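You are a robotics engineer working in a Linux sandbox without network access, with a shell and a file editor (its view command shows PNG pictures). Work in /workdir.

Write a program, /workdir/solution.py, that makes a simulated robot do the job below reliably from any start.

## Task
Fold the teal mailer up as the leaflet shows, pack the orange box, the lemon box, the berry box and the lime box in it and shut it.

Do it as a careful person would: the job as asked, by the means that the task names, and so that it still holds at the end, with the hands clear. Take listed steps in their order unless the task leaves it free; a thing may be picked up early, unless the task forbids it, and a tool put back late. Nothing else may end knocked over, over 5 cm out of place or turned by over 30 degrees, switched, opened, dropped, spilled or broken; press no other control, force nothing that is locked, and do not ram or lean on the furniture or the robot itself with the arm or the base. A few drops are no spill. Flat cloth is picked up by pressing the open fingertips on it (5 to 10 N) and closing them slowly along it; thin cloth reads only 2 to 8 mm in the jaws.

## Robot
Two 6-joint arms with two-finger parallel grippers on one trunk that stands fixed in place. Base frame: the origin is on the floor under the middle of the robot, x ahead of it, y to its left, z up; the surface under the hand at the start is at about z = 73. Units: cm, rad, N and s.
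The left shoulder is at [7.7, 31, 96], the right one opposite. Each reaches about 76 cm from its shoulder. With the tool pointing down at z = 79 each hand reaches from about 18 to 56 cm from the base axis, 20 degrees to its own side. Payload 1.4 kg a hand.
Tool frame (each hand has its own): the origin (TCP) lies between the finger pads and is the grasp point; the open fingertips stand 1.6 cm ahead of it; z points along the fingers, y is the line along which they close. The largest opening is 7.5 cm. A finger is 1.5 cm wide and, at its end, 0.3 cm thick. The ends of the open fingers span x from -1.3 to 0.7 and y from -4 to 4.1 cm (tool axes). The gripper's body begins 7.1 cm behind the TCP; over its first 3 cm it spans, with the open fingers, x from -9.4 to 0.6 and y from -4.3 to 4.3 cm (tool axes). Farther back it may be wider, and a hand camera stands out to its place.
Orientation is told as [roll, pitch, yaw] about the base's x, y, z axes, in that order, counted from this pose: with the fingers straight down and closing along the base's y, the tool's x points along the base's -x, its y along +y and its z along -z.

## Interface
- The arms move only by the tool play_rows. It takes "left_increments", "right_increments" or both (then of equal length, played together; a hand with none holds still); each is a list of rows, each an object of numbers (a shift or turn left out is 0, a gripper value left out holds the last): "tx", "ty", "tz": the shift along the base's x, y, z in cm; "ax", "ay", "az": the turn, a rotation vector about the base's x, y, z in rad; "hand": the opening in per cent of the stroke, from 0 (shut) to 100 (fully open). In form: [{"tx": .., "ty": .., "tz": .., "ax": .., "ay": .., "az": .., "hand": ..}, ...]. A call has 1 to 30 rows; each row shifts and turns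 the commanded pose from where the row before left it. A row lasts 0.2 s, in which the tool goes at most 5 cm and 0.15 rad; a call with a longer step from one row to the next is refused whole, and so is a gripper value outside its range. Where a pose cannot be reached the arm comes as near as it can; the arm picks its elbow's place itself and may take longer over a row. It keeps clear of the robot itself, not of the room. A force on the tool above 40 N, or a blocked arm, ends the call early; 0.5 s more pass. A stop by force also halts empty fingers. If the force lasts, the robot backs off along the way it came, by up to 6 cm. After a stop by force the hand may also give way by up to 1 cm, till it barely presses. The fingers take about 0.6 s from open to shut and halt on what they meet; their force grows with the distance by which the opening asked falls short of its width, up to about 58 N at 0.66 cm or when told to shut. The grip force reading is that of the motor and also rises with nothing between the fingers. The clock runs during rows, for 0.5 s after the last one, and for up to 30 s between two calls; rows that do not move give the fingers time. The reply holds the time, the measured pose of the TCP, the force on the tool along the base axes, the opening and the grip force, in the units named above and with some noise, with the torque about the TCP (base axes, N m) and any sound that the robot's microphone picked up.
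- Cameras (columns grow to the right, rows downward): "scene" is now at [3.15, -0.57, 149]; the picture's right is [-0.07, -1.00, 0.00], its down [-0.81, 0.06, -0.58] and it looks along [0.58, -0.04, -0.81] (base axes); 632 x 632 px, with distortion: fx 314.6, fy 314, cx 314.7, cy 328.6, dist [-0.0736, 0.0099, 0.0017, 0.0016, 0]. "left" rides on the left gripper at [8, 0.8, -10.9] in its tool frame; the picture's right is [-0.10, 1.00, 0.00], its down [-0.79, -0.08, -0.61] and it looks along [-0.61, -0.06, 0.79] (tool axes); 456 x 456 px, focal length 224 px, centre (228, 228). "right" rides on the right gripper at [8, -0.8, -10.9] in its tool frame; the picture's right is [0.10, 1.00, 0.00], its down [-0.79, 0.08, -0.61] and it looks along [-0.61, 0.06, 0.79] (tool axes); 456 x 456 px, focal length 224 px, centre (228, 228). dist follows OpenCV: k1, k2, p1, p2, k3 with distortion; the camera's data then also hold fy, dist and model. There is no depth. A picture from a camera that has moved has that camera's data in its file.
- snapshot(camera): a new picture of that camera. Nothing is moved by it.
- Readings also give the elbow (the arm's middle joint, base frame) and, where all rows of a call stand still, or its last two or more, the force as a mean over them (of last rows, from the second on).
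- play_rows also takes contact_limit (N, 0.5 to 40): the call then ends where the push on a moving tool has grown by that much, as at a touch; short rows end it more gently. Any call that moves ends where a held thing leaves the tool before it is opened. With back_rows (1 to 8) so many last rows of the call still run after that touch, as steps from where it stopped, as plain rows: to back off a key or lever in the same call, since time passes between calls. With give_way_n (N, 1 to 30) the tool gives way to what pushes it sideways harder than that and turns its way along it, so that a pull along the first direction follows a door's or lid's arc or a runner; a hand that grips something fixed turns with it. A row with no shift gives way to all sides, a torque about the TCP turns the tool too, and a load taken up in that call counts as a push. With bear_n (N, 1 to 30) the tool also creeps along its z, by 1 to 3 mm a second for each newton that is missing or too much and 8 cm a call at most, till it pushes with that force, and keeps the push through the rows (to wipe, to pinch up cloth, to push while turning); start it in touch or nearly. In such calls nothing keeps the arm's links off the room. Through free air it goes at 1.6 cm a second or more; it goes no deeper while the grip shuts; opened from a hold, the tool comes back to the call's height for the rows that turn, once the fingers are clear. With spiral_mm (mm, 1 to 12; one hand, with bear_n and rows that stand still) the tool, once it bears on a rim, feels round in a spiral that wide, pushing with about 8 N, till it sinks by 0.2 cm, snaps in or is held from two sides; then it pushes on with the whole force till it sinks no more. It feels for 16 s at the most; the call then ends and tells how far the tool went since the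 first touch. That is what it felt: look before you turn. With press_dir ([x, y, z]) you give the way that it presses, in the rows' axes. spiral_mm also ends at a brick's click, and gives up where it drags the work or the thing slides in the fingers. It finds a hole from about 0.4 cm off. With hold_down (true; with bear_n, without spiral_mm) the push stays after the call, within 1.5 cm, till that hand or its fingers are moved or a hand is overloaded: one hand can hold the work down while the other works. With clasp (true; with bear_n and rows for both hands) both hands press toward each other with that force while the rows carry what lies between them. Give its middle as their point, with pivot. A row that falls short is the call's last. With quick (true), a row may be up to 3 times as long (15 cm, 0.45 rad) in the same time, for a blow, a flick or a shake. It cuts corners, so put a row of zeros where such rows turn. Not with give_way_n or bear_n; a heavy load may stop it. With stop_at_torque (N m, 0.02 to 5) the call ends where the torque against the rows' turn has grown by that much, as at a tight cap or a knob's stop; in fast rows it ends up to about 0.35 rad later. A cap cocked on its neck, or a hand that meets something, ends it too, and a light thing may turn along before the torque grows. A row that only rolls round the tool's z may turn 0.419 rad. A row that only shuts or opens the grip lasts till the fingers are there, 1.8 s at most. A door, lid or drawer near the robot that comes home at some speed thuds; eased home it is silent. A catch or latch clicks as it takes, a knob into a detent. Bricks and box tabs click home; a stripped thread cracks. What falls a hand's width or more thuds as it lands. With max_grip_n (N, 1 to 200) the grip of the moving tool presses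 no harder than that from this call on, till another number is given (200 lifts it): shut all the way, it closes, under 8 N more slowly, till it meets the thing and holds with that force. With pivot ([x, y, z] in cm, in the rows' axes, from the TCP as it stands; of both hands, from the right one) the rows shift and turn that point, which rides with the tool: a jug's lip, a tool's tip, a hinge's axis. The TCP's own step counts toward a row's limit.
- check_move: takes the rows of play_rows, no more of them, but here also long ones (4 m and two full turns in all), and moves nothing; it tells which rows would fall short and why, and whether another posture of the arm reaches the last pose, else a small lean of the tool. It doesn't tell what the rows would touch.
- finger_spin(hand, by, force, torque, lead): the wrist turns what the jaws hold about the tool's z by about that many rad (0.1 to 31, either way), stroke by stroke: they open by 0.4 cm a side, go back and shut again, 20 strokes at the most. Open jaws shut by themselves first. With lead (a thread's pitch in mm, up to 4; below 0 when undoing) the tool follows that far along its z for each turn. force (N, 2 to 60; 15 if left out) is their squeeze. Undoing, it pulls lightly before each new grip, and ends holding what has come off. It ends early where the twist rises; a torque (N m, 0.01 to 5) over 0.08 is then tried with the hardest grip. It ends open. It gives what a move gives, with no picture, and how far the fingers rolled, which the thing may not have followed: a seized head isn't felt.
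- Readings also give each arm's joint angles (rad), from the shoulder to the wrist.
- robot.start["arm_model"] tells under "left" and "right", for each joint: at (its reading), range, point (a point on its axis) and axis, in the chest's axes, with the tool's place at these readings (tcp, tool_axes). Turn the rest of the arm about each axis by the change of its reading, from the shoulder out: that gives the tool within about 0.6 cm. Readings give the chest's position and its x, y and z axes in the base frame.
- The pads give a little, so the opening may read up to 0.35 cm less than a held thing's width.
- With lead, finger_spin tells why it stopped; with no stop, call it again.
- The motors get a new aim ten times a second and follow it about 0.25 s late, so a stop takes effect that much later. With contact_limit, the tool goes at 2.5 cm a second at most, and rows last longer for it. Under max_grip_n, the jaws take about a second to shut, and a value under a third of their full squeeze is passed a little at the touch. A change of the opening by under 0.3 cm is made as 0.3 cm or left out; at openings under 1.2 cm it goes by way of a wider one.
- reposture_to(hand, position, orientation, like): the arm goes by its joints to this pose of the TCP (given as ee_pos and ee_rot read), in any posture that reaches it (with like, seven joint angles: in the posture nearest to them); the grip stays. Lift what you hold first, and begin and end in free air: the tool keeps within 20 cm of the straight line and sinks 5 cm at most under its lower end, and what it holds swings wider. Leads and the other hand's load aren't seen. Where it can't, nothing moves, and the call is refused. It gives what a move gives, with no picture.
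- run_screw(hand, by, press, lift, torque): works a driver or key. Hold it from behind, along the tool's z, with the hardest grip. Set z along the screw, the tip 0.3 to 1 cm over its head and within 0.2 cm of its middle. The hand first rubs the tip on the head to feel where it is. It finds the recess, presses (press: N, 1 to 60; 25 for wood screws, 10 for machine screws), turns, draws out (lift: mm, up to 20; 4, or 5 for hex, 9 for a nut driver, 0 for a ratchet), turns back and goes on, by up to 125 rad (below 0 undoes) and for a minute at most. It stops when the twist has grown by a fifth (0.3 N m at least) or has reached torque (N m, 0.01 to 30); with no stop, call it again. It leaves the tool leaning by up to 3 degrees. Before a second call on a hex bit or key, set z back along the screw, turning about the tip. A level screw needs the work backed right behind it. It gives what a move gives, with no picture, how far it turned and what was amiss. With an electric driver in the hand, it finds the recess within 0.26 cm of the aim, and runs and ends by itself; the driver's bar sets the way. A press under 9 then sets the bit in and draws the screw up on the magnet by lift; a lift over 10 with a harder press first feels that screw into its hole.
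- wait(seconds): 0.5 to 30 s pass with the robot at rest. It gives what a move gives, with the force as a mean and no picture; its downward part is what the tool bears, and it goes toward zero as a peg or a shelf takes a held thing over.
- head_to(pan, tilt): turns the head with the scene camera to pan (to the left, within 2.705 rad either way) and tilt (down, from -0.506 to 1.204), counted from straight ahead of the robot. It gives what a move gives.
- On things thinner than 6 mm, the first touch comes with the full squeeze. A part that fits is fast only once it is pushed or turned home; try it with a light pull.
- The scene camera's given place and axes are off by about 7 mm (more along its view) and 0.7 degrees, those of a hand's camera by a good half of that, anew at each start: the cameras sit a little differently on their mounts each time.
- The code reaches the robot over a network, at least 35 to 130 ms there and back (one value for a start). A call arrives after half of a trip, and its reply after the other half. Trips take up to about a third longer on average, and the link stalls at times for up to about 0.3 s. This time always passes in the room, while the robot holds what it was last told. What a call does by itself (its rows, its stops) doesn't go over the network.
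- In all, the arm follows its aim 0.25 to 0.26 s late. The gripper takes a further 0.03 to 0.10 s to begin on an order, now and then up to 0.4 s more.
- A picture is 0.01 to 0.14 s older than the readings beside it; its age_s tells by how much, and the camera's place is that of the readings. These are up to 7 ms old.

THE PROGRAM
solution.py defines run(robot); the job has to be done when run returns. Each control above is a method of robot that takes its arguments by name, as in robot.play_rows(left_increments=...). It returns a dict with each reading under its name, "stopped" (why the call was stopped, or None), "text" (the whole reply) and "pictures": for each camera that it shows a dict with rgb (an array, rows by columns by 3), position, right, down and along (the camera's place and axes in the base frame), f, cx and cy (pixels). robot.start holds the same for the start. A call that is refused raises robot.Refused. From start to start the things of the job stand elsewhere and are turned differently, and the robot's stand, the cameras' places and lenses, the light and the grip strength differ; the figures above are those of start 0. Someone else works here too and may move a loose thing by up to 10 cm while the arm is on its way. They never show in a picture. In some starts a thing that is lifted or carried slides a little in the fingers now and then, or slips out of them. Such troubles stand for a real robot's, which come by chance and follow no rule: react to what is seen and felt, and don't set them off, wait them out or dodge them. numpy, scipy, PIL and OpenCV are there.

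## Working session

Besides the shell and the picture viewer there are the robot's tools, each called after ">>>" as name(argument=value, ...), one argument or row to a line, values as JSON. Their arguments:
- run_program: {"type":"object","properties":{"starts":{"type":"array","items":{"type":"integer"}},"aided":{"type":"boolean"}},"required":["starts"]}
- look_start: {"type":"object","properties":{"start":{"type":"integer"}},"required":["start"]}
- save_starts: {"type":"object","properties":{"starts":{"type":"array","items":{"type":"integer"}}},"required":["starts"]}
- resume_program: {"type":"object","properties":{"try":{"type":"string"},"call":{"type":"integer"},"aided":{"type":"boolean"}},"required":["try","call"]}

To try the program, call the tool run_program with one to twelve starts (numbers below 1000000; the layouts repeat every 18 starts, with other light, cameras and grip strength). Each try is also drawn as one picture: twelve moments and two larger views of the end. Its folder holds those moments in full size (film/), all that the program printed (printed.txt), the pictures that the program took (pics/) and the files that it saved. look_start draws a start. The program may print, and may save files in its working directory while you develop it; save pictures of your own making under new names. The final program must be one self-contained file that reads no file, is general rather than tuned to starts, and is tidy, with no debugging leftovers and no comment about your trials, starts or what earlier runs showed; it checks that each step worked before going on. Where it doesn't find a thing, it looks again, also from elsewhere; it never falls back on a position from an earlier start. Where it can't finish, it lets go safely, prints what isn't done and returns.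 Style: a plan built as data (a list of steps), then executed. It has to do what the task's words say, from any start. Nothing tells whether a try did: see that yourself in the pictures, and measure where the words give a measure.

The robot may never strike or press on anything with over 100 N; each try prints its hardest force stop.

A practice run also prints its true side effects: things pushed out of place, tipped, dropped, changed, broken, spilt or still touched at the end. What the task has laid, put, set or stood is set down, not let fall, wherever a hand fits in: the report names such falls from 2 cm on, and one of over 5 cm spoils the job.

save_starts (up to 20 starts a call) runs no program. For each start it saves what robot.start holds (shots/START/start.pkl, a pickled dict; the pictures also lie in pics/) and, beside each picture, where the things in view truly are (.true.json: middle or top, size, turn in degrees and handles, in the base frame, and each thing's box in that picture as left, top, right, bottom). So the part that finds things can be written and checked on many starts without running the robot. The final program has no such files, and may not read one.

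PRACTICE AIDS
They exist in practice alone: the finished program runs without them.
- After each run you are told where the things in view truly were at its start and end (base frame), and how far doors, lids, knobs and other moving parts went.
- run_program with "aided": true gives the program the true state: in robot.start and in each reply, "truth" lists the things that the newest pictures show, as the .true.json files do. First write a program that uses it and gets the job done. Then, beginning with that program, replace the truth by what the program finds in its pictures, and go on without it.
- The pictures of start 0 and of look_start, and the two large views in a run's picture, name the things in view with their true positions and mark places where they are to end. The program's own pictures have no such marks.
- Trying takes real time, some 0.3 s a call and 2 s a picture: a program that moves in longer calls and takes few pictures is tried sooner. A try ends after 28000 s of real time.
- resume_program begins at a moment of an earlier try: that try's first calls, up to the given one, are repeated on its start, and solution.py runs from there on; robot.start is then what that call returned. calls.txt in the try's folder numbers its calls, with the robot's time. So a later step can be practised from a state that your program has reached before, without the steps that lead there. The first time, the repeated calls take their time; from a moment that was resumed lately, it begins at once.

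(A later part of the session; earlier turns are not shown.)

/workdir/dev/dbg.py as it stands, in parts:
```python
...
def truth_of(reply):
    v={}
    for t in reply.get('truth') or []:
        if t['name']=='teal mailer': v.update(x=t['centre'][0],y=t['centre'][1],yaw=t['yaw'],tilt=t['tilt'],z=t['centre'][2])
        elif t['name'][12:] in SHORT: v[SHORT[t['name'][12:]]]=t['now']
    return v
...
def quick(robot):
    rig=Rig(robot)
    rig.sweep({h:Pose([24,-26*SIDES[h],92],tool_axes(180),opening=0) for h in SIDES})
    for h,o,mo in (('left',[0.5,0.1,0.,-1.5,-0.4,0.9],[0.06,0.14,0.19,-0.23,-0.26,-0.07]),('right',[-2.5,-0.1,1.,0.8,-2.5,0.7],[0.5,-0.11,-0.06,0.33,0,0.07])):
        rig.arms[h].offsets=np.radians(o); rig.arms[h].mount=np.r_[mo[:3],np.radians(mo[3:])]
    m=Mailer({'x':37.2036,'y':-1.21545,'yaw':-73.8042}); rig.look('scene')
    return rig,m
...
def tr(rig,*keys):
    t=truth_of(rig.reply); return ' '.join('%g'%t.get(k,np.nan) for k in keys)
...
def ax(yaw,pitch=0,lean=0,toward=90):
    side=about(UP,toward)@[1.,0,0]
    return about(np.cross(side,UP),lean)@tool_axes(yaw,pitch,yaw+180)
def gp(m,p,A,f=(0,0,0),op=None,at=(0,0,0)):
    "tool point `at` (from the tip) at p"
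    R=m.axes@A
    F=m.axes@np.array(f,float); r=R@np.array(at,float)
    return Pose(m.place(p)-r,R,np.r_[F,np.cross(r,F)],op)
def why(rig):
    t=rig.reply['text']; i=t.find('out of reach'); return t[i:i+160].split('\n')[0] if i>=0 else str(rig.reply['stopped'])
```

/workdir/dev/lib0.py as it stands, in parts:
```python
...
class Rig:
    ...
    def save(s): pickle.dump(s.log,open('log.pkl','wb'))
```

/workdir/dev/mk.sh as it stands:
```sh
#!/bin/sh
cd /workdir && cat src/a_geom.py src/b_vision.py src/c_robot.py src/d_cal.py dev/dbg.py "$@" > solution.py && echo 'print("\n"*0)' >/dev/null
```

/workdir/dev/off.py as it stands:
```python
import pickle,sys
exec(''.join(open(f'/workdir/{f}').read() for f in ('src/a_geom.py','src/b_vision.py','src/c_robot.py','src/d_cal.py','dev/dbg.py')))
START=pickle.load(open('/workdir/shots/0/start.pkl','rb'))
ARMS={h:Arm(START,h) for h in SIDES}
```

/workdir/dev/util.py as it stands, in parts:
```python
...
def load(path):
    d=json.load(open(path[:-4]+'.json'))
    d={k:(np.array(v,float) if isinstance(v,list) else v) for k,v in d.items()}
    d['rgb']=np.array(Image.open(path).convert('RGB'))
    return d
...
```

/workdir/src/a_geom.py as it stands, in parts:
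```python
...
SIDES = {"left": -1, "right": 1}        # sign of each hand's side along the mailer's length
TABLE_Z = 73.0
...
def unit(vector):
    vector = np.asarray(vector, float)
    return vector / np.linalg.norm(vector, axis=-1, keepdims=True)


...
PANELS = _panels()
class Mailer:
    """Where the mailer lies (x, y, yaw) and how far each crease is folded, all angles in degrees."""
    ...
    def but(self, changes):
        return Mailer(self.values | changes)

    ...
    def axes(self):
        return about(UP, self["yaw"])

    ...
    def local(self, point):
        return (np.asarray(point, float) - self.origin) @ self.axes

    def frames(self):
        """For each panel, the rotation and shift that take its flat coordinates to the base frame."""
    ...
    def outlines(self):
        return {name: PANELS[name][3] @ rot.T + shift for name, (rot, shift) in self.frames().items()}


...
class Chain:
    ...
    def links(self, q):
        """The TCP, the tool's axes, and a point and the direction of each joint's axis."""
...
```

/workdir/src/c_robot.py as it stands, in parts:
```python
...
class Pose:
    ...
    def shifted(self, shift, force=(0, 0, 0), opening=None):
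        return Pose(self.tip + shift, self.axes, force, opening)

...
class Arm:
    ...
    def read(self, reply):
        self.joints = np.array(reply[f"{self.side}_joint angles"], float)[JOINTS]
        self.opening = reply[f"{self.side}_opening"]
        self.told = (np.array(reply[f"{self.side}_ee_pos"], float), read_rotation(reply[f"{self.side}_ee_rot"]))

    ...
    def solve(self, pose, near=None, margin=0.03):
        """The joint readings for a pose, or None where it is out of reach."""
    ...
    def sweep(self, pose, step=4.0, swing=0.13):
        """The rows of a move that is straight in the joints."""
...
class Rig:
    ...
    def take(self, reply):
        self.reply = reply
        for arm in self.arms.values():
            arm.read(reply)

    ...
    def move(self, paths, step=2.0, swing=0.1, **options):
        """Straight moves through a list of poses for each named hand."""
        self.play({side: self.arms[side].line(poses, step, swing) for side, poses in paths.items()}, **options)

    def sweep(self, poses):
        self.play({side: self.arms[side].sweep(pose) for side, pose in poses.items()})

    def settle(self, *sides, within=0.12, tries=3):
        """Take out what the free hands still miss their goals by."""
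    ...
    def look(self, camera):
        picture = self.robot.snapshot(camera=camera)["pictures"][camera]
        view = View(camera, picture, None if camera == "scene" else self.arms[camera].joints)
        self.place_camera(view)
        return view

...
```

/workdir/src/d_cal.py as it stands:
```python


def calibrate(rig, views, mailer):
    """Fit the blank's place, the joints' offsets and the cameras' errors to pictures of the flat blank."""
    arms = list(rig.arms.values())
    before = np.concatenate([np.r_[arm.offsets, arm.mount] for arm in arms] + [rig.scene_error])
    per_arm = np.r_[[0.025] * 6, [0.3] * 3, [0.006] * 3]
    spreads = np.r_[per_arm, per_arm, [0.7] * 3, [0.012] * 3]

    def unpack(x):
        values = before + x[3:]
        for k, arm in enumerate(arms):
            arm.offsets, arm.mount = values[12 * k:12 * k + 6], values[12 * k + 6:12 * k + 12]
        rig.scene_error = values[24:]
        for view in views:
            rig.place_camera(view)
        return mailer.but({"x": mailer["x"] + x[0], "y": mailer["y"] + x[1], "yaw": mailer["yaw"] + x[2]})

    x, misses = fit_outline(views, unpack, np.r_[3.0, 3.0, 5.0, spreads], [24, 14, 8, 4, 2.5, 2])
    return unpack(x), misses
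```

```bash
cd /workdir && cat > dev/e6.py <<'E'
def run(robot):
    rig,m=quick(robot); t0=truth_of(rig.take(robot.wait(seconds=0.5)) or rig.reply); m0=m
    def now():
        t=truth_of(rig.reply); return m0.but({k:m0[k]+t[k]-t0[k] for k in('x','y','yaw')})
    a=rig.arms['right']; PITCH=30
    def st(tag):
        P=a.pose; y=P.axes[:,1]*np.sign(P.axes[:,1]@m.axes[:,1]); n=now(); T=P.tip+P.axes[:,0]*.55
        c1,c2=n.local(T+y*a.opening/2),n.local(T-y*a.opening/2)
        print(tag,'f1 %.2f %.2f f2 %.2f %.2f op %.2f g %.0f'%(c1[1],c1[2],c2[1],c2[2],a.opening,rig.reply['right_gripper_force']),np.round(np.array(rig.reply['right_contact_force'])@m.axes).astype(int),tr(rig,'front','x','z'))
    def R(v,z,roll,op,N,mid=False,cmd=None):
        A=ax(0,PITCH,roll,-90)
        P=gp(m,[3,v,z],A,(0,0,-N),cmd,(0.55,np.sign(A[1,1])*op/2,0))
        if mid: P.force[3:]=0
        return P
    try:
        rig.sweep({'right':R(-3.1,5,-1.3,7.5,0,cmd=7.5)})
        rig.move({'right':[R(-3.1,1,-1.3,7.5,0)]}); rig.settle('right')
        rig.move({'right':[R(-3.1,0.1,-1.3,7.5,1,1),R(-3.1,0.1,-1.3,7.5,8,1),R(-3.1,0.1,-1.3,7.5,20,1)]},step=0.4); st('down')
        rig.move({'right':[R(-3.1,0.1,-1.3,7.5,20,1,0)]},max_grip_n=8); st('close')
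        v=-3.1-(7.5-a.opening)/2
        for roll in (2,6,10,15,20,25,30,35,40,45,50):
            P=R(v,0.1,roll,a.opening,20)
            if a.solve(P,margin=0.05) is None: break
            rig.move({'right':[P]},step=0.4,swing=0.04); st(roll)
        rig.look('scene'); rig.look('right')
        rig.move({'right':[R(v,0.1,roll-5,a.opening,10,cmd=7.5)]}); st('open')
        P=a.goal; rig.move({'right':[P.shifted(-4*P.axes[:,2]),P.shifted(-4*P.axes[:,2]+[0,0,5])]}); st('rel')
        rig.take(robot.wait(seconds=5)); st('wait')
        rig.take(robot.wait(seconds=20)); st('wait')
    except Trouble as e: print(e,why(rig))
    rig.look('scene')
E
sh dev/mk.sh dev/e6.py
```

```text
(no output)
```

>>> run_program(
  starts=[0],
  aided=true,
)

```text
start 0: the program ran to its end; ended at 30 s after 22 calls; force stops 0; side effects: sampler is still touched; picture: runs/011_start0/film.png
truly, at the start (base frame, cm): teal mailer middle [37.1, -0.8, 73.1], turned -73.0 degrees; orange box middle [58.7, 29.6, 73.9], turned -70.0 degrees; teal mailer inside top [37.4, -0.7, 73.2], turned -73.0 degrees; lemon box middle [55.3, -36.3, 73.9], turned -177.0 degrees; berry box middle [52.1, 15.4, 74.1], turned 45.0 degrees; lime box middle [53.8, -25.6, 73.9], turned -147.0 degrees; teal mailer right front ear middle [33.1, -12.6, 73.1], turned to -0.0 degrees (shut 90.0, open 0.0); teal mailer right inner wall middle [41.8, -16.3, 73.1], turned to -0.0 degrees (shut 90.0, open 0.0); teal mailer right wall top middle [41.1, -13.7, 73.1], turned to -0.0 degrees (shut 90.0, open 0.0); teal mailer right outer wall middle [40.2, -11.1, 73.1], turned to -0.0 degrees (shut 90.0, open 0.0); teal mailer right back ear middle [47.0, -8.3, 73.1], turned to 0.0 degrees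 (shut 90.0, open 0.0); teal mailer front wall middle [30.0, -2.9, 73.1], turned to -0.0 degrees (shut 90.0, open 0.0); teal mailer back wall middle [44.1, 1.4, 73.1], turned to -0.0 degrees (shut 90.0, open 0.0); mill crank middle [44.0, 50.3, 76.1], turned -90.0 degrees; teal mailer right lid wing middle [54.0, -5.3, 73.1], turned to 0.0 degrees (shut 90.0, open 0.0); ring burr middle [38.5, 58.5, 74.3], turned -120.0 degrees
truly, at the end (base frame, cm): teal mailer middle [36.9, -0.8, 73.1], turned -73.0 degrees; orange box middle [58.7, 29.6, 73.9], turned -70.0 degrees; teal mailer inside top [37.3, -0.7, 73.2], turned -73.0 degrees; lemon box middle [55.3, -36.3, 73.9], turned -177.0 degrees; berry box middle [52.1, 15.5, 74.0], turned 44.0 degrees; lime box middle [53.8, -25.6, 73.9], turned -147.0 degrees; teal mailer front wall middle [29.9, -3.0, 73.1], turned to 1.0 degrees (shut 90.0, open 0.0); teal mailer right front ear middle [33.0, -12.6, 73.1], turned to 0.1 degrees (shut 90.0, open 0.0); teal mailer right outer wall middle [40.1, -11.2, 73.1], turned to 0.4 degrees (shut 90.0, open 0.0); teal mailer right wall top middle [40.9, -13.8, 73.1], turned to 0.0 degrees (shut 90.0, open 0.0); teal mailer back wall middle [44.0, 1.3, 73.1], turned to 0.2 degrees (shut 90.0, open 0.0); teal mailer left front ear middle [27.1, 6.8, 73.2], turned to 0.6 degrees (shut 90.0, open 0.0); teal mailer right inner wall middle [41.7, -16.3, 73.2], turned to 0.0 degrees (shut 90.0, open 0.0); teal mailer right back ear middle [46.8, -8.4, 73.1], turned to 0.1 degrees (shut 90.0, open 0.0); teal mailer left outer wall middle [33.8, 9.5, 73.1], turned to 0.5 degrees (shut 90.0, open 0.0); teal mailer left wall top middle [33.0, 12.1, 73.1], turned to -0.0 degrees (shut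 90.0, open 0.0)
truly, parts that move: teal mailer right front ear turns from 90 (shut) to 0 (open) degrees: -0 at the start, -0 to 0.1 on the way, 0.1 at the end; teal mailer right inner wall turns from 90 (shut) to 0 (open) degrees: -0 at the start, -0 to -0 on the way, 0 at the end; teal mailer right wall top turns from 90 (shut) to 0 (open) degrees: -0 at the start, -0 to -0 on the way, 0 at the end; teal mailer right outer wall turns from 90 (shut) to 0 (open) degrees: -0 at the start, -0 to 0.4 on the way, 0.4 at the end; teal mailer right back ear turns from 90 (shut) to 0 (open) degrees: 0 at the start, 0 to 0.1 on the way, 0.1 at the end; teal mailer front wall turns from 90 (shut) to 0 (open) degrees: -0 at the start, -0 to 1 on the way, 1 at the end; teal mailer back wall turns from 90 (shut) to 0 (open) degrees: -0 at the start, -0 to 0.2 on the way, 0.2 at the end; teal mailer right lid wing turns from 90 (shut) to 0 (open) degrees: 0 at the start, 0 to 0 on the way, 0 at the end
down f1 -3.61 -0.08 f2 -11.09 -0.16 op 7.48 g 0 [ 0 -3 24] 0.1 37.1 73.1
close f1 -3.70 -0.14 f2 -10.74 -0.23 op 7.04 g 5 [ 1 -3 26] 0.1 37 73.1
2 f1 -4.19 -0.21 f2 -9.38 0.04 op 5.19 g 0 [ 1  1 19] 0.2 37 73.1
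6 f1 -3.77 -0.11 f2 -6.79 0.21 op 3.04 g 0 [ 0  0 22] 0.2 36.8 73.1
10 f1 -3.65 -0.08 f2 -4.75 0.12 op 1.12 g 0 [ 0  0 20] 0.2 36.7 73.1
15 f1 -3.56 -0.13 f2 -3.56 -0.13 op 0.00 g 7 [ 1  0 20] 0.2 36.7 73.1
20 f1 -3.49 -0.18 f2 -3.49 -0.18 op 0.00 g 8 [ 0 -2 20] 0.2 36.7 73.1
25 f1 -3.39 -0.15 f2 -3.39 -0.15 op 0.00 g 8 [ 0 -2 20] 0.2 36.7 73.1
30 f1 -3.36 -0.20 f2 -3.36 -0.20 op 0.00 g 7 [ 0 -3 21] 0.2 36.7 73.1
35 f1 -3.36 -0.23 f2 -3.36 -0.23 op 0.00 g 7 [ 0 -4 21] 0.2 36.7 73.1
open f1 -3.17 -0.10 f2 -8.47 5.00 op 7.37 g 0 [ 0 -3 16] 1 36.9 73.1
the right hand cannot reach [37.3 -5.9 76.2] None
```

```bash
cd /workdir && python - <<'E'
s=open('dev/e6.py').read()
s=s.replace("""        rig.move({'right':[R(-3.1,0.1,-1.3,7.5,20,1,0)]},max_grip_n=8); st('close')
        v=-3.1-(7.5-a.opening)/2
""","""        rig.move({'right':[R(-3.1,0.1,-1.3,7.5,20,1,6.0)]}); st('close')
        rig.move({'right':[R(-3.1,0.1,-1.3,7.5,20,1,0)]},max_grip_n=11); st('close')
        P=a.pose; v=m.local(P.tip)[1]+a.opening/2
""").replace("-3.1,","-2.8,").replace("P=a.goal; rig.move({'right':[P.shifted(-4*P.axes[:,2]),P.shifted(-4*P.axes[:,2]+[0,0,5])]}); st('rel')","rig.move({'right':[R(v,3,roll-15,7.5,0),R(v,7,0,7.5,0)]}); st('rel')").replace("cmd=7.5)]}); st('open')","cmd=7.5)]},max_grip_n=200); st('open')").replace("PITCH=30","PITCH=35")
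open('dev/e6.py','w').write(s)
E
sh dev/mk.sh dev/e6.py
```

```text
(no output)
```

>>> run_program(
  starts=[0],
  aided=true,
)

```text
start 0: the program ran to its end; ended at 62 s after 27 calls; force stops 0; side effects: none; picture: runs/012_start0/film.png
truly, at the start (base frame, cm): teal mailer middle [37.1, -0.8, 73.1], turned -73.0 degrees; orange box middle [58.7, 29.6, 73.9], turned -70.0 degrees; teal mailer inside top [37.4, -0.7, 73.2], turned -73.0 degrees; lemon box middle [55.3, -36.3, 73.9], turned -177.0 degrees; berry box middle [52.1, 15.4, 74.1], turned 45.0 degrees; lime box middle [53.8, -25.6, 73.9], turned -147.0 degrees; teal mailer right front ear middle [33.1, -12.6, 73.1], turned to -0.0 degrees (shut 90.0, open 0.0); teal mailer right inner wall middle [41.8, -16.3, 73.1], turned to -0.0 degrees (shut 90.0, open 0.0); teal mailer right wall top middle [41.1, -13.7, 73.1], turned to -0.0 degrees (shut 90.0, open 0.0); teal mailer right outer wall middle [40.2, -11.1, 73.1], turned to -0.0 degrees (shut 90.0, open 0.0); teal mailer right back ear middle [47.0, -8.3, 73.1], turned to 0.0 degrees (shut 90.0, open 0.0); teal mailer front wall middle [30.0, -2.9, 73.1], turned to -0.0 degrees (shut 90.0, open 0.0); teal mailer back wall middle [44.1, 1.4, 73.1], turned to -0.0 degrees (shut 90.0, open 0.0); mill crank middle [44.0, 50.3, 76.1], turned -90.0 degrees; teal mailer right lid wing middle [54.0, -5.3, 73.1], turned to 0.0 degrees (shut 90.0, open 0.0); ring burr middle [38.5, 58.5, 74.3], turned -120.0 degrees
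truly, at the end (base frame, cm): teal mailer middle [37.3, -0.7, 73.1], turned -73.0 degrees; orange box middle [58.7, 29.6, 73.9], turned -70.0 degrees; teal mailer inside top [37.7, -0.6, 73.2], turned -73.0 degrees; berry box middle [52.2, 15.5, 74.1], turned 45.0 degrees; teal mailer front wall middle [30.3, -2.9, 73.7], turned to 14.9 degrees (shut 90.0, open 0.0); teal mailer right front ear middle [33.5, -12.6, 73.7], turned to 0.1 degrees (shut 90.0, open 0.0); teal mailer right outer wall middle [40.5, -11.0, 73.1], turned to 0.7 degrees (shut 90.0, open 0.0); teal mailer left front ear middle [27.4, 6.8, 73.7], turned to 0.0 degrees (shut 90.0, open 0.0); teal mailer right inner wall middle [42.1, -16.2, 73.2], turned to 0.0 degrees (shut 90.0, open 0.0); teal mailer back wall middle [44.3, 1.5, 73.1], turned to -0.0 degrees (shut 90.0, open 0.0); teal mailer left outer wall middle [34.1, 9.6, 73.1], turned to 0.1 degrees (shut 90.0, open 0.0); teal mailer right back ear middle [47.2, -8.3, 73.1], turned to 0.1 degrees (shut 90.0, open 0.0); teal mailer left wall top middle [33.2, 12.2, 73.1], turned to -0.0 degrees (shut 90.0, open 0.0); teal mailer left back ear middle [41.1, 11.1, 73.1], turned to -0.0 degrees (shut 90.0, open 0.0); teal mailer left inner wall middle [32.4, 14.7, 73.1], turned to -0.0 degrees (shut 90.0, open 0.0); teal mailer lid middle [51.3, 3.6, 73.1], turned to -0.0 degrees (shut 90.0, open 0.0)
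truly, parts that move: teal mailer right front ear turns from 90 (shut) to 0 (open) degrees: -0 at the start, -0 to 0.1 on the way, 0.1 at the end; teal mailer right inner wall turns from 90 (shut) to 0 (open) degrees: -0 at the start, -0 to -0 on the way, 0 at the end; teal mailer right wall top turns from 90 (shut) to 0 (open) degrees: -0 at the start, -0 to -0 on the way, 0 at the end; teal mailer right outer wall turns from 90 (shut) to 0 (open) degrees: -0 at the start, -0 to 0.8 on the way, 0.7 at the end; teal mailer right back ear turns from 90 (shut) to 0 (open) degrees: 0 at the start, 0 to 0.1 on the way, 0.1 at the end; teal mailer front wall turns from 90 (shut) to 0 (open) degrees: -0 at the start, -0 to 43 on the way, 14.9 at the end; teal mailer back wall turns from 90 (shut) to 0 (open) degrees: -0 at the start, -0 to -0 on the way, -0 at the end; teal mailer right lid wing turns from 90 (shut) to 0 (open) degrees: 0 at the start, 0 to 0 on the way, 0 at the end
down f1 -3.43 -0.14 f2 -10.87 -0.23 op 7.44 g 0 [ 1 -4 26] 0.1 37.1 73.1
close f1 -4.28 -0.16 f2 -10.42 -0.25 op 6.14 g 6 [ 1 -4 26] 1 37.2 73.1
close f1 -4.93 -0.28 f2 -10.54 -0.30 op 5.61 g 12 [ 1 -5 27] 1.6 37.3 73.1
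2 f1 -4.94 -0.12 f2 -10.55 0.06 op 5.61 g 11 [ 1  0 22] 4 37.3 73.1
6 f1 -4.82 -0.07 f2 -10.40 0.51 op 5.61 g 11 [ 1 -2 21] 8.9 37.3 73.1
10 f1 -4.74 -0.08 f2 -10.25 0.88 op 5.59 g 10 [ 2 -3 22] 13.6 37.3 73.1
15 f1 -4.66 -0.09 f2 -10.06 1.28 op 5.57 g 8 [ 1 -2 21] 19 37.3 73.1
20 f1 -4.66 -0.13 f2 -9.83 1.65 op 5.46 g 8 [ 0 -2 21] 24.5 37.3 73.1
25 f1 -4.57 -0.05 f2 -9.45 2.13 op 5.35 g 6 [ 0 -2 22] 30.2 37.3 73.1
30 f1 -5.31 -0.02 f2 -9.31 2.33 op 4.64 g 9 [ 0  2 20] 33 37.3 73.1
35 f1 -5.23 -0.10 f2 -9.02 2.58 op 4.64 g 9 [ 0 -4 21] 37.9 37.3 73.1
40 f1 -5.18 -0.09 f2 -8.72 2.91 op 4.64 g 9 [ 1 -4 21] 43 37.3 73.1
open f1 -5.11 0.04 f2 -10.49 5.14 op 7.41 g 0 [ 0 -1 13] 14.9 37.3 73.1
rel f1 -4.95 7.08 f2 -12.45 7.06 op 7.50 g 0 [ 0  4 -1] 14.9 37.3 73.1
wait f1 -5.06 7.07 f2 -12.56 7.06 op 7.50 g 0 [ 0  1 -1] 14.9 37.3 73.1
wait f1 -5.12 7.04 f2 -12.62 7.04 op 7.50 g 0 [1 1 0] 14.9 37.3 73.1
```

```bash
cd /workdir && ls runs/004_start0/pics runs/005_start0/pics | tr '\n' ' '; cat dev/e2.py | head -60; cat dev/util.py; ls /tmp/*.png /workdir/*.png 2>/dev/null
```

```text
runs/004_start0/pics: 000_left.json 000_left.png 000_right.json 000_right.png 000_scene.json 000_scene.png 003_scene.json 003_scene.png 005_right.json 005_right.png 007_right.json 007_right.png 010_right.json 010_right.png 012_right.json 012_right.png 015_right.json 015_right.png 017_right.json 017_right.png 019_right.json 019_right.png 022_right.json 022_right.png 109_left.json 109_left.png 111_left.json 111_left.png 114_left.json 114_left.png 116_left.json 116_left.png 119_left.json 119_left.png 121_left.json 121_left.png 123_left.json 123_left.png 126_left.json 126_left.png 131_left.json 131_left.png 135_left.json 135_left.png 138_left.json 138_left.png 142_left.json 142_left.png 143_scene.json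 143_scene.png  runs/005_start0/pics: 000_left.json 000_left.png 000_right.json 000_right.png 000_scene.json 000_scene.png 005_right.json 005_right.png 011_right.json 011_right.png 017_right.json 017_right.png 023_right.json 023_right.png 030_right.json 030_right.png 036_right.json 036_right.png 042_right.json 042_right.png 048_right.json 048_right.png 054_right.json 054_right.png 061_right.json 061_right.png 086_left.json 086_left.png 087_right.json 087_right.png 090_left.json 090_left.png 091_right.json 091_right.png 095_left.json 095_left.png 096_right.json 096_right.png def look_at(cam,target,up,h):
    z=np.array(target,float)-cam; z/=np.linalg.norm(z)
    x=np.array(up,float); x-=z*(x@z); x/=np.linalg.norm(x)
    R=np.c_[x,np.cross(z,x),z]@rv([0,0.25,0])
    return np.array(cam)-R@[8,0.8 if h=='left' else -0.8,-10.9],R
def run(robot):
    g=Rig(robot); rng=np.random.default_rng(0)
    K={h:Kin(robot.start,h) for h in('left','right')}
    g.go('left',[25,35,100],rpy([0,0,0]),hand=0)
    h='right'
    g.go(h,[34,-8,86],rpy([0,0,0]),hand=0)
    for i in range(40):
        while 1:
            p=np.array([33,-8,86])+rng.uniform(-1,1,3)*[7,7,4]; R=rpy(rng.uniform(-1,1,3)*[.3,.25,.6]+[0,0,.4])
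            q,e=K[h].ik(p,R)
            if e<0.05 and q[2]>0.6 and abs(q[3])<1.4: break
        g.go(h,p,R,tag='rnd')
        if i%4==0: g.snap(h)
    # press on the table
    g.go(h,[28,-24,78],rpy([0,0,0.3]))
    for z in (76,75,74.5,74,73.5,73,72.5,72,73,74,75,76,80):
        g.go(h,[28,-24,z],tag='press')
    g.go(h,[30,-10,90],rpy([0,0,0]))
    for yaw,hand in((0,0),(1.57,0),(1.57,100)):
        g.go('right',[33,-9,87],rpy([0,0,yaw]),hand=hand)
        p,R=look_at(np.array([33,15,86.]),[34,-9,93],[0,0,-1],'left')
        print(p,K['left'].ik(p,R))
        g.go('left',p,R,hand=100)
        g.snap('left'); g.snap('right')
    g.save()
import json, numpy as np, cv2
from PIL import Image
def load(path):
    d=json.load(open(path[:-4]+'.json'))
    d={k:(np.array(v,float) if isinstance(v,list) else v) for k,v in d.items()}
    d['rgb']=np.array(Image.open(path).convert('RGB'))
    return d
def proj(pic,P):
    R=np.array([pic['right'],pic['down'],pic['along']]); q=(np.asarray(P,float)-pic['position'])@R.T
    x=q[...,0]/q[...,2]; y=q[...,1]/q[...,2]
    if 'dist' in pic:
        k1,k2,p1,p2,k3=pic['dist']; r2=x*x+y*y; g=1+k1*r2+k2*r2*r2+k3*r2**3
        x,y=x*g+2*p1*x*y+p2*(r2+2*x*x), y*g+p1*(r2+2*y*y)+2*p2*x*y
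    return np.stack([pic['f']*x+pic['cx'],pic.get('fy',pic['f'])*y+pic['cy']],-1)
def rect(pic,c,yaw,u=(-21,21),v=(-13,27),res=0.05,z=73.2):
    U,V=np.meshgrid(np.arange(u[0],u[1],res),np.arange(v[1],v[0],-res))
    a=np.radians(yaw)
    P=np.stack([c[0]+U*np.cos(a)-V*np.sin(a),c[1]+U*np.sin(a)+V*np.cos(a),U*0+z],-1)
    p=proj(pic,P).astype(np.float32)
    return cv2.remap(pic['rgb'],p[...,0],p[...,1],cv2.INTER_CUBIC)
```

```bash
cd /workdir && python - <<'E'
from PIL import Image
import numpy as np,cv2,sys
sys.path.insert(0,'dev')
ims=[np.array(Image.open(f'runs/005_start0/pics/{n}.png').convert('RGB')) for n in ('086_left','090_left','095_left')]
ims=[cv2.resize(np.clip(255*(i[0:330,80:380]/255.)**0.6,0,255).astype(np.uint8),None,fx=1.7,fy=1.7,interpolation=cv2.INTER_CUBIC) for i in ims]
Image.fromarray(np.hstack(ims)).save('/tmp/g.png')
E
```

```text
(no output)
```

View /tmp/g.png

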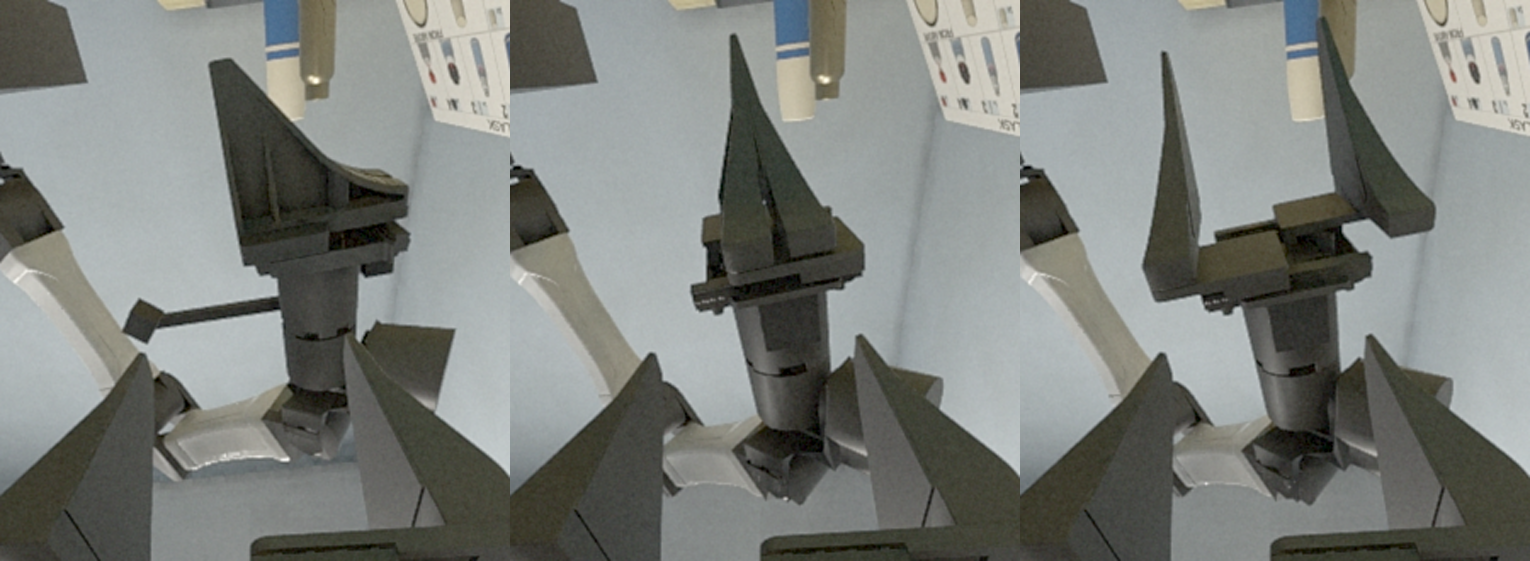

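```bash
cd /workdir && ls runs/012_start0/pics | tr '\n' ' '; cat runs/012_start0/pics/02*_right.json | head -c 700; echo; python - <<'E'
from PIL import Image
import glob,numpy as np,cv2
f=sorted(glob.glob('runs/012_start0/pics/0[12]*_right.png'))[0]; s=sorted(glob.glob('runs/012_start0/pics/0[12]*_scene.png'))[-1]
a=np.array(Image.open(f).convert('RGB')); b=np.array(Image.open(s).convert('RGB'))[280:480,200:420]
a=cv2.resize(np.clip(255*(a/255.)**0.7,0,255).astype(np.uint8),None,fx=1.75,fy=1.75,interpolation=cv2.INTER_CUBIC)[:798,:798]
b=cv2.resize(b,(878,798),interpolation=cv2.INTER_CUBIC)
Image.fromarray(np.hstack([a,b])).save('/tmp/g.png')
E
```

```text
000_left.json 000_left.png 000_right.json 000_right.png 000_scene.json 000_scene.png 002_scene.json 002_scene.png 026_scene.json 026_scene.png 027_right.json 027_right.png 034_scene.json 034_scene.png {"position": [40.47, -16.25, 78.78], "right": [-0.7455, -0.3487, 0.5679], "down": [0.3707, 0.4912, 0.7882], "along": [-0.5539, 0.7982, -0.2369], "f": 224.1, "cx": 228.0, "cy": 228.0, "age_s": 0.13}
```

View /tmp/g.png

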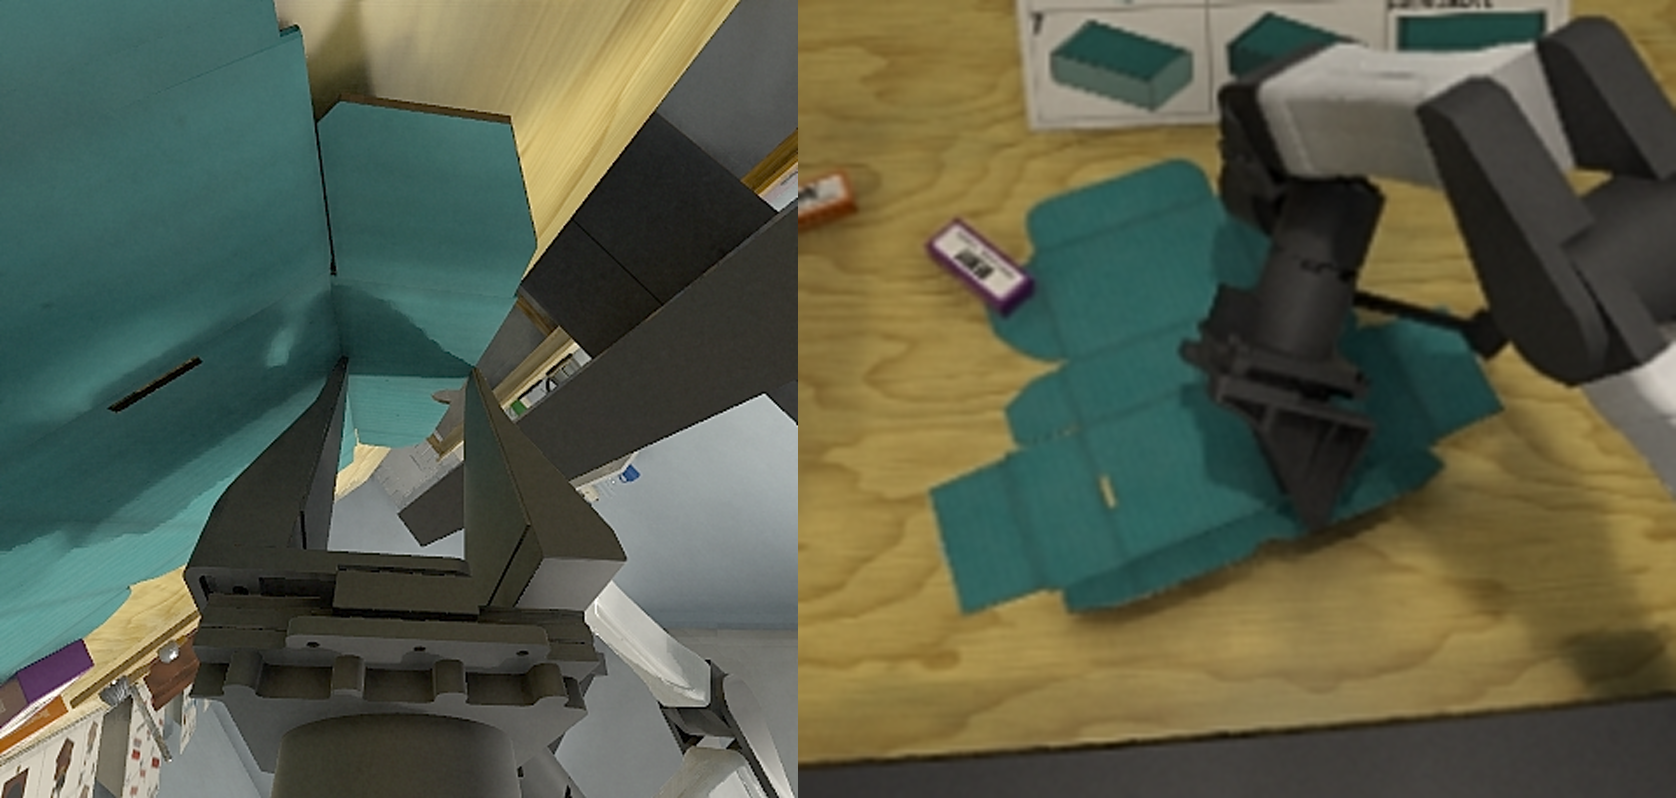

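```bash
cd /workdir && cat >> dev/off.py <<'E'
from scipy.spatial import cKDTree
def _box(x0,x1,y0,y1,s0,s1,h=0.6):
    g=lambda a,b:np.linspace(a,b,max(2,int((b-a)/h)+1))
    P=np.stack(np.meshgrid(g(x0,x1),g(y0,y1),g(s0,s1),indexing='ij'),-1)
    k=np.zeros(P.shape[:3],bool); k[[0,-1]]=k[:,[0,-1]]=k[:,:,[0,-1]]=True
    return P[k]
def _finger():
    P=[]
    for s in np.arange(0,8.71,0.3):
        w=np.interp(s,[0,5.1,6.2,6.9],[1.1,4.6,6.6,9.9]); t=np.interp(s,[0,2,3.5,5,7,8.7],[.25,.55,1.0,1.7,2.7,2.9])
        for x in np.linspace(0.55-w,0.55,int(w/.35)+2): P+=[(x,0,s),(x,t,s)]
        for y in np.arange(.3,t,.35): P+=[(.55,y,s),(.55-w,y,s)]
    return np.array(P)
FING=_finger()
_a=np.linspace(0,2*np.pi,20,endpoint=False)
PARTS={'body':_box(-9.4,.6,-4.5,4.5,8.7,11.5),'motor':np.array([(-4.4+3*np.cos(a),3*np.sin(a),s) for a in _a for s in np.arange(11.5,19,1)]),
 'cam':np.vstack([_box(6.5,9.8,-2,2,11,14.2),_box(-1,7,-.4,.4,12.3,13)])}
_sph=unit(np.random.default_rng(0).normal(size=(80,3)))
def cloud(h,pose,op,near=None):
    f=lambda P:pose.tip+(P*[1,1,-1])@pose.axes.T
    C={k:f(v) for k,v in PARTS.items()}
    F=np.vstack([FING+[0,op/2,0],FING*[1,-1,1]-[0,op/2,0]])
    C['tip']=f(F[F[:,2]<1.6]); C['fing']=f(F[F[:,2]>=1.6])
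    q=ARMS[h].solve(pose,near,margin=0.0)
    if q is not None:
        p=ARMS[h].chain.links(q)[2]
        C['wrist']=np.vstack([c+3.8*_sph for c in (p[3],p[4],p[5],(p[3]+p[4])/2,(p[4]+p[5])/2)])
        C['arm']=np.vstack([p[k]+t*(p[k+1]-p[k])+3.5*_sph[:40] for k in (1,2) for t in np.linspace(0,1,8)])
    return C,q
def pdist(P,name,fr):
    rot,sh=fr[name]; L=(P-sh)@rot; O=PANELS[name][3][:,:2]; A,B=O,np.roll(O,-1,0); d=B-A
    t=np.clip(((L[:,None,:2]-A)*d).sum(-1)/(d*d).sum(-1),0,1); e=np.linalg.norm(L[:,None,:2]-A-t[...,None]*d,axis=-1).min(1)
    c=((A[:,1]>L[:,1:2])!=(B[:,1]>L[:,1:2]))&(L[:,:1]<A[:,0]+(L[:,1:2]-A[:,1])*d[:,0]/(d[:,1]+1e-12))
    return np.hypot(np.where(c.sum(1)%2==1,0,e),L[:,2])
def check(m,hands,tag='',lim=0.6,quiet=False):
    "hands: side -> (pose, opening)"
    fr=m.frames(); out=[]; Cs={}
    for h,(pose,op) in hands.items():
        C,q=cloud(h,pose,op); Cs[h]=C
        if q is None: out.append(f'{h[0]}:UNREACH')
        else:
            lo,hi=ARMS[h].chain.limits.T; lo=lo.copy(); lo[2]=.35; mg=np.degrees(np.minimum(q-lo,hi-q))
            if mg.min()<8: out.append(f'{h[0]}:j{mg.argmin()}={mg.min():.0f}')
        for k,P in C.items():
            z=P[:,2].min()-TABLE_Z
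            if k not in('tip','fing') and z<2 or k=='fing' and z<0.3: out.append(f'{h[0]}.{k}-table {z:.1f}')
            if k in('wrist','motor','body','cam'):
                d=np.hypot(np.maximum(P[:,0]-16,0),np.maximum(np.abs(P[:,2]-89)-1.5,0)).min()
                if d<3: out.append(f'{h[0]}.{k}-plate {d:.1f}')
            if k=='tip': continue
            for n in PANELS:
                d=pdist(P,n,fr).min()
                if d<lim: out.append(f"{h[0]}.{k}-{''.join(w[0] for w in n.split()) if ' ' in n else n} {d:.1f}")
    if len(Cs)==2:
        d=cKDTree(np.vstack(list(Cs['left'].values()))).query(np.vstack(list(Cs['right'].values())))[0].min()
        if d<4: out.append(f'HANDS {d:.1f}')
    if not quiet: print(tag,'; '.join(out) or 'ok')
    return Cs,out
def draw(scenes,path='/tmp/g.png',sc=7):
    rows=[]
    for m,hands in scenes:
        Cs,_=check(m,hands,quiet=True); row=[]
        for ia,ib,ca,cb in((0,2,0,12),(1,2,0,12),(0,1,0,0)):
            im=np.full((46*sc if 0 else 40*sc,56*sc,3),255,np.uint8)
            px=lambda P:np.round(np.c_[(m.local(P)[:,ia]-ca+28)*sc,(20-m.local(P)[:,ib]+cb)*sc]).astype(np.int32)
            for h,C in Cs.items():
                for k,P in C.items():
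                    if k!='arm':
                        for p in px(P): cv2.circle(im,tuple(map(int,p)),0,(200,0,0) if h=='left' else (0,0,200),-1)
            for O in m.outlines().values(): cv2.polylines(im,[px(O)],True,(0,130,0),1)
            row.append(im)
        rows.append(np.hstack(row))
    cv2.imwrite(path,np.vstack(rows)[...,::-1])
E
cat > /tmp/r.py <<'E'
exec(open('/workdir/dev/off.py').read())
for x0 in (37,41):
  print('x0',x0)
  m=Mailer({'x':x0,'y':0,'yaw':-90})
  for pitch in (25,35,42):
    for roll in (0,30,40,45,50,55):
        A=ax(0,pitch,roll,-90); op=6.5
        check(m.but({'front':roll*1.3}),{'right':(gp(m,[3,-3,0.16],A,at=(.55,np.sign(A[1,1])*op/2,0)),op)},f'front p{pitch} r{roll}')
  for pitch in (10,25):
    for roll in (0,45,55,60):
        A=ax(0,pitch,roll,90); op=6.3
        check(m.but({'front':35,'back':roll*1.3}),{'right':(gp(m,[9.4,3,0.16],A,at=(.55,-np.sign(A[1,1])*op/2,0)),op)},f'back p{pitch} r{roll}')
E
python /tmp/r.py
```

```text
x0 37
front p25 r0 ok
front p25 r30 ok
front p25 r40 ok
front p25 r45 ok
front p25 r50 r:j3=1
front p25 r55 r:UNREACH; r.fing-floor 0.6
front p35 r0 ok
front p35 r30 ok
front p35 r40 ok
front p35 r45 ok
front p35 r50 ok
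front p35 r55 r:j3=2; r.fing-floor 0.5
front p42 r0 ok
front p42 r30 ok
front p42 r40 ok
front p42 r45 ok
front p42 r50 r.fing-floor 0.5
front p42 r55 r.fing-floor 0.4
back p10 r0 ok
back p10 r45 ok
back p10 r55 r.wrist-plate 2.9
back p10 r60 r.fing-ro 0.5; r.wrist-plate 1.7
back p25 r0 ok
back p25 r45 ok
back p25 r55 r.fing-ro 0.6; r.wrist-plate 2.1
back p25 r60 r:j3=7; r.fing-ro 0.4; r.wrist-plate 0.9
x0 41
front p25 r0 ok
front p25 r30 ok
front p25 r40 ok
front p25 r45 r:UNREACH
front p25 r50 r:UNREACH
front p25 r55 r:UNREACH; r.fing-floor 0.6
front p35 r0 ok
front p35 r30 ok
front p35 r40 ok
front p35 r45 ok
front p35 r50 r:UNREACH
front p35 r55 r:UNREACH; r.fing-floor 0.5
front p42 r0 ok
front p42 r30 ok
front p42 r40 ok
front p42 r45 ok
front p42 r50 r.fing-floor 0.5
front p42 r55 r:UNREACH; r.fing-floor 0.4
back p10 r0 ok
back p10 r45 ok
back p10 r55 ok
back p10 r60 r.fing-ro 0.5
back p25 r0 ok
back p25 r45 ok
back p25 r55 r.fing-ro 0.6
back p25 r60 r.fing-ro 0.4
```

```bash
cd /workdir && ls shots/0 shots/0/pics; python - <<'E'
import json,glob,numpy as np
for s in range(18):
    T={}
    for f in glob.glob(f'shots/{s}/pics/*.true.json'):
        d=json.load(open(f))
        for t in (d if isinstance(d,list) else d.get('things',d.get('truth'))): T[t['name']]=t
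    o=f"{s:2d}"
    for n in ('teal mailer','orange box','berry box','lemon box','lime box'):
        t=T.get(n); o+=f" | {n[:4]} "+('%.0f %.0f %.0f'%(t['centre'][0],t['centre'][1],t['yaw']) if t else '-')
    print(o)
print(T['teal mailer'],T['lime box'])
E
```

```text
shots/0:
pics
start.pkl

shots/0/pics:
000_left.json
000_left.png
000_left.true.json
000_right.json
000_right.png
000_right.true.json
000_scene.json
000_scene.png
000_scene.true.json
 0 | teal 37 -1 -73 | oran 59 30 -70 | berr 52 15 45 | lemo 55 -36 -177 | lime 54 -26 -147
 1 | teal 49 8 -94 | oran 56 28 -66 | berr 66 13 -151 | lemo 61 -24 -153 | lime 51 -30 -26
 2 | teal 41 15 -100 | oran 41 33 -78 | berr 54 40 -19 | lemo 56 -18 -141 | lime 45 -16 -7
 3 | teal 43 -2 -56 | oran 56 31 -11 | berr 69 22 143 | lemo 47 -27 -168 | lime 61 -22 -82
 4 | teal 41 -5 -123 | oran 55 29 22 | berr 68 20 -137 | lemo - | lime 64 -17 -178
 5 | teal 37 1 -57 | oran 46 33 145 | berr 62 19 -51 | lemo 54 -18 -93 | lime 52 -30 125
 6 | teal 34 -12 -125 | oran 38 23 16 | berr 59 20 101 | lemo 36 -35 110 | lime 51 -29 41
 7 | teal 36 -9 -61 | oran 50 10 128 | berr 36 17 -20 | lemo 37 -39 -88 | lime 52 -28 174
 8 | teal 37 9 -57 | oran 42 26 -125 | berr 53 22 -150 | lemo 47 -20 -121 | lime 59 -20 76
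 9 | teal 28 -2 -90 | oran 39 31 124 | berr 50 26 -176 | lemo 38 -18 -162 | lime 52 -30 120
10 | teal 43 -2 40 | oran 62 13 -167 | berr 67 22 8 | lemo 56 -45 177 | lime 54 -31 -55
11 | teal 28 -8 -90 | oran 26 13 -13 | berr 44 7 130 | lemo 42 -38 -35 | lime 25 -38 4
12 | teal 31 6 -92 | oran 33 23 -13 | berr 53 13 14 | lemo 41 -22 -172 | lime 37 -30 88
13 | teal 25 5 -85 | oran 48 23 -137 | berr 36 34 -129 | lemo 35 -26 -14 | lime 54 -22 -68
14 | teal 32 10 -52 | oran 38 32 98 | berr 56 33 43 | lemo 40 -32 -134 | lime 57 -21 138
15 | teal 41 5 120 | oran 48 30 137 | berr 64 24 -70 | lemo 39 -32 -2 | lime 53 -24 10
16 | teal 33 -9 -75 | oran 48 19 -109 | berr 50 8 -152 | lemo 34 -36 -3 | lime 51 -34 -22
17 | teal 38 -16 -80 | oran 47 18 -54 | berr 57 18 -109 | lemo 49 -38 -55 | lime 47 -30 170
{'name': 'teal mailer', 'centre': [37.8, -15.7, 73.1], 'size': [16.5, 9.8, 0.2], 'yaw': -80.0, 'tilt': 0, 'foot_top_z': [73.0, 73.2]} {'name': 'lime box', 'centre': [46.9, -29.6, 74.0], 'size': [8.2, 3.2, 1.8], 'yaw': 170.0, 'tilt': 2, 'foot_top_z': [73.0, 75.1]}
```

```bash
cd /workdir && cat >> dev/off.py <<'E'
def hp(m,h,p,yaw=0,pitch=0,lean=0,toward=90,op=0,finger=None):
    s=SIDES[h]; mi=lambda a:a if s>0 else 180-a
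    A=ax(mi(yaw),pitch,lean,mi(toward)); at=np.array([.55*np.clip(pitch/10,-1,1),0,0])
    if finger is not None: at[1]=np.sign(A[:,1]@(np.array(finger)*[s,1,1]))*op/2
    return gp(m,np.array(p)*[s,1,1],A,at=at),op
E
cat > /tmp/r.py <<'E'
exec(open('/workdir/dev/off.py').read())
m=Mailer({'x':38,'y':0,'yaw':-90})
for p,yaw,pitch,lean in (((4,-1.5,.16),0,35,45),((4,-1.5,.16),0,35,35),((5,-1.5,.16),-20,38,30),((6,-1.5,.16),-45,40,15),((6,-1.5,.16),-90,42,0),((4,-1,.16),0,38,40)):
    check(m.but({'front':40,'back':118,'lid':12}),{'left':hp(m,'left',p,yaw,pitch,lean)},f'hold {p,yaw,pitch,lean}',lim=1.5)
H=hp(m,'left',(4,-1,.16),0,38,40)
for yaw,pitch in ((0,60),(0,75),(15,65),(25,70)):
  for th in (35,60,90,118):
    mm=m.but({'front':40,'back':th,'lid':10}); r,sh=mm.frames()['lid']
    p=m.local(r@[6,14.5,-0.4]+sh)
    check(mm,{'left':H,'right':hp(m,'right',p,yaw,pitch,0)},f'push {yaw,pitch,th} {p.round(1)}',lim=0.3)
E
python /tmp/r.py
```

```text
hold ((4, -1.5, 0.16), 0, 35, 45) l.body-table 2.0; l.body-front 0.5; l.body-lfe 0.2; l.cam-table 1.4; l.fing-floor 0.8; l.fing-front 0.0; l.fing-lfe 0.0; l.wrist-plate 0.2
hold ((4, -1.5, 0.16), 0, 35, 35) l.body-front 0.9; l.body-lid 0.5; l.body-tuck 0.1; l.body-lfe 0.6; l.body-lw 0.5; l.fing-floor 1.0; l.fing-front 1.1; l.fing-lfe 1.1; l.wrist-tuck 0.9
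hold ((5, -1.5, 0.16), -20, 38, 30) l.body-front 1.0; l.body-lid 0.0; l.body-tuck 0.0; l.body-lfe 0.8; l.body-lw 0.3; l.cam-table -0.6; l.fing-floor 0.9; l.fing-front 0.4; l.fing-lid 0.4; l.fing-tuck 0.1; l.fing-lfe 0.3; l.wrist-plate 1.5
hold ((6, -1.5, 0.16), -45, 40, 15) l.body-lid 0.0; l.body-tuck 0.0; l.body-lw 0.0; l.motor-tuck 0.7; l.cam-table -0.4; l.fing-floor 1.1; l.fing-front 1.1; l.fing-lid 0.0; l.fing-tuck 0.0; l.fing-lfe 1.4; l.fing-lw 0.1; l.wrist-tuck 1.2
hold ((6, -1.5, 0.16), -90, 42, 0) l.body-lid 0.0; l.body-tuck 0.0; l.body-lw 0.0; l.motor-lid 1.5; l.motor-tuck 0.3; l.fing-floor 1.4; l.fing-lid 0.0; l.fing-tuck 1.4; l.fing-lw 0.0; l.wrist-lid 1.0; l.wrist-tuck 0.1
hold ((4, -1, 0.16), 0, 38, 40) l.body-front 0.4; l.body-lid 1.0; l.body-tuck 1.0; l.body-lfe 0.1; l.body-lw 1.0; l.cam-table 1.2; l.cam-li 1.1; l.fing-floor 0.8; l.fing-front 0.9; l.fing-lfe 0.9; l.wrist-plate 1.8
push (0, 60, 35) [ 6.  12.5  5.9] l.body-lfe 0.1; l.cam-table 1.2; l.wrist-plate 1.8; r.fing-lid 0.1; r.fing-rw 0.0
push (0, 60, 60) [6.  9.3 8.6] l.body-lfe 0.1; l.cam-table 1.2; l.wrist-plate 1.8; r.fing-lid 0.0; r.fing-rw 0.0
push (0, 60, 90) [6.  4.5 9.7] l.body-lfe 0.1; l.cam-table 1.2; l.wrist-plate 1.8; r.fing-lid 0.1; r.fing-rw 0.0
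push (0, 60, 118) [6.  0.  8.4] l.body-lfe 0.1; l.cam-table 1.2; l.wrist-plate 1.8
push (0, 75, 35) [ 6.  12.5  5.9] l.body-lfe 0.1; l.cam-table 1.2; l.wrist-plate 1.8; r.cam-table -0.2; r.fing-lid 0.1; r.fing-rw 0.0
push (0, 75, 60) [6.  9.3 8.6] l.body-lfe 0.1; l.cam-table 1.2; l.wrist-plate 1.8; r.fing-lid 0.0; r.fing-rw 0.0
push (0, 75, 90) [6.  4.5 9.7] l.body-lfe 0.1; l.cam-table 1.2; l.wrist-plate 1.8; r.fing-lid 0.1; r.fing-rw 0.0
push (0, 75, 118) [6.  0.  8.4] l.body-lfe 0.1; l.cam-table 1.2; l.wrist-plate 1.8; r.fing-rw 0.0
push (15, 65, 35) [ 6.  12.5  5.9] l.body-lfe 0.1; l.cam-table 1.2; l.wrist-plate 1.8; r.fing-lid 0.0; r.fing-rw 0.0
push (15, 65, 60) [6.  9.3 8.6] l.body-lfe 0.1; l.cam-table 1.2; l.wrist-plate 1.8; r.fing-lid 0.0; r.fing-rw 0.0
push (15, 65, 90) [6.  4.5 9.7] l.body-lfe 0.1; l.cam-table 1.2; l.wrist-plate 1.8; r.fing-rw 0.2
push (15, 65, 118) [6.  0.  8.4] l.body-lfe 0.1; l.cam-table 1.2; l.wrist-plate 1.8
push (25, 70, 35) [ 6.  12.5  5.9] l.body-lfe 0.1; l.cam-table 1.2; l.wrist-plate 1.8; r:UNREACH; r.cam-table 1.0; r.fing-lid 0.0; r.fing-rw 0.0
push (25, 70, 60) [6.  9.3 8.6] l.body-lfe 0.1; l.cam-table 1.2; l.wrist-plate 1.8; r:UNREACH; r.fing-lid 0.0; r.fing-rw 0.0
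push (25, 70, 90) [6.  4.5 9.7] l.body-lfe 0.1; l.cam-table 1.2; l.wrist-plate 1.8; r:UNREACH
push (25, 70, 118) [6.  0.  8.4] l.body-lfe 0.1; l.cam-table 1.2; l.wrist-plate 1.8; r:UNREACH
```

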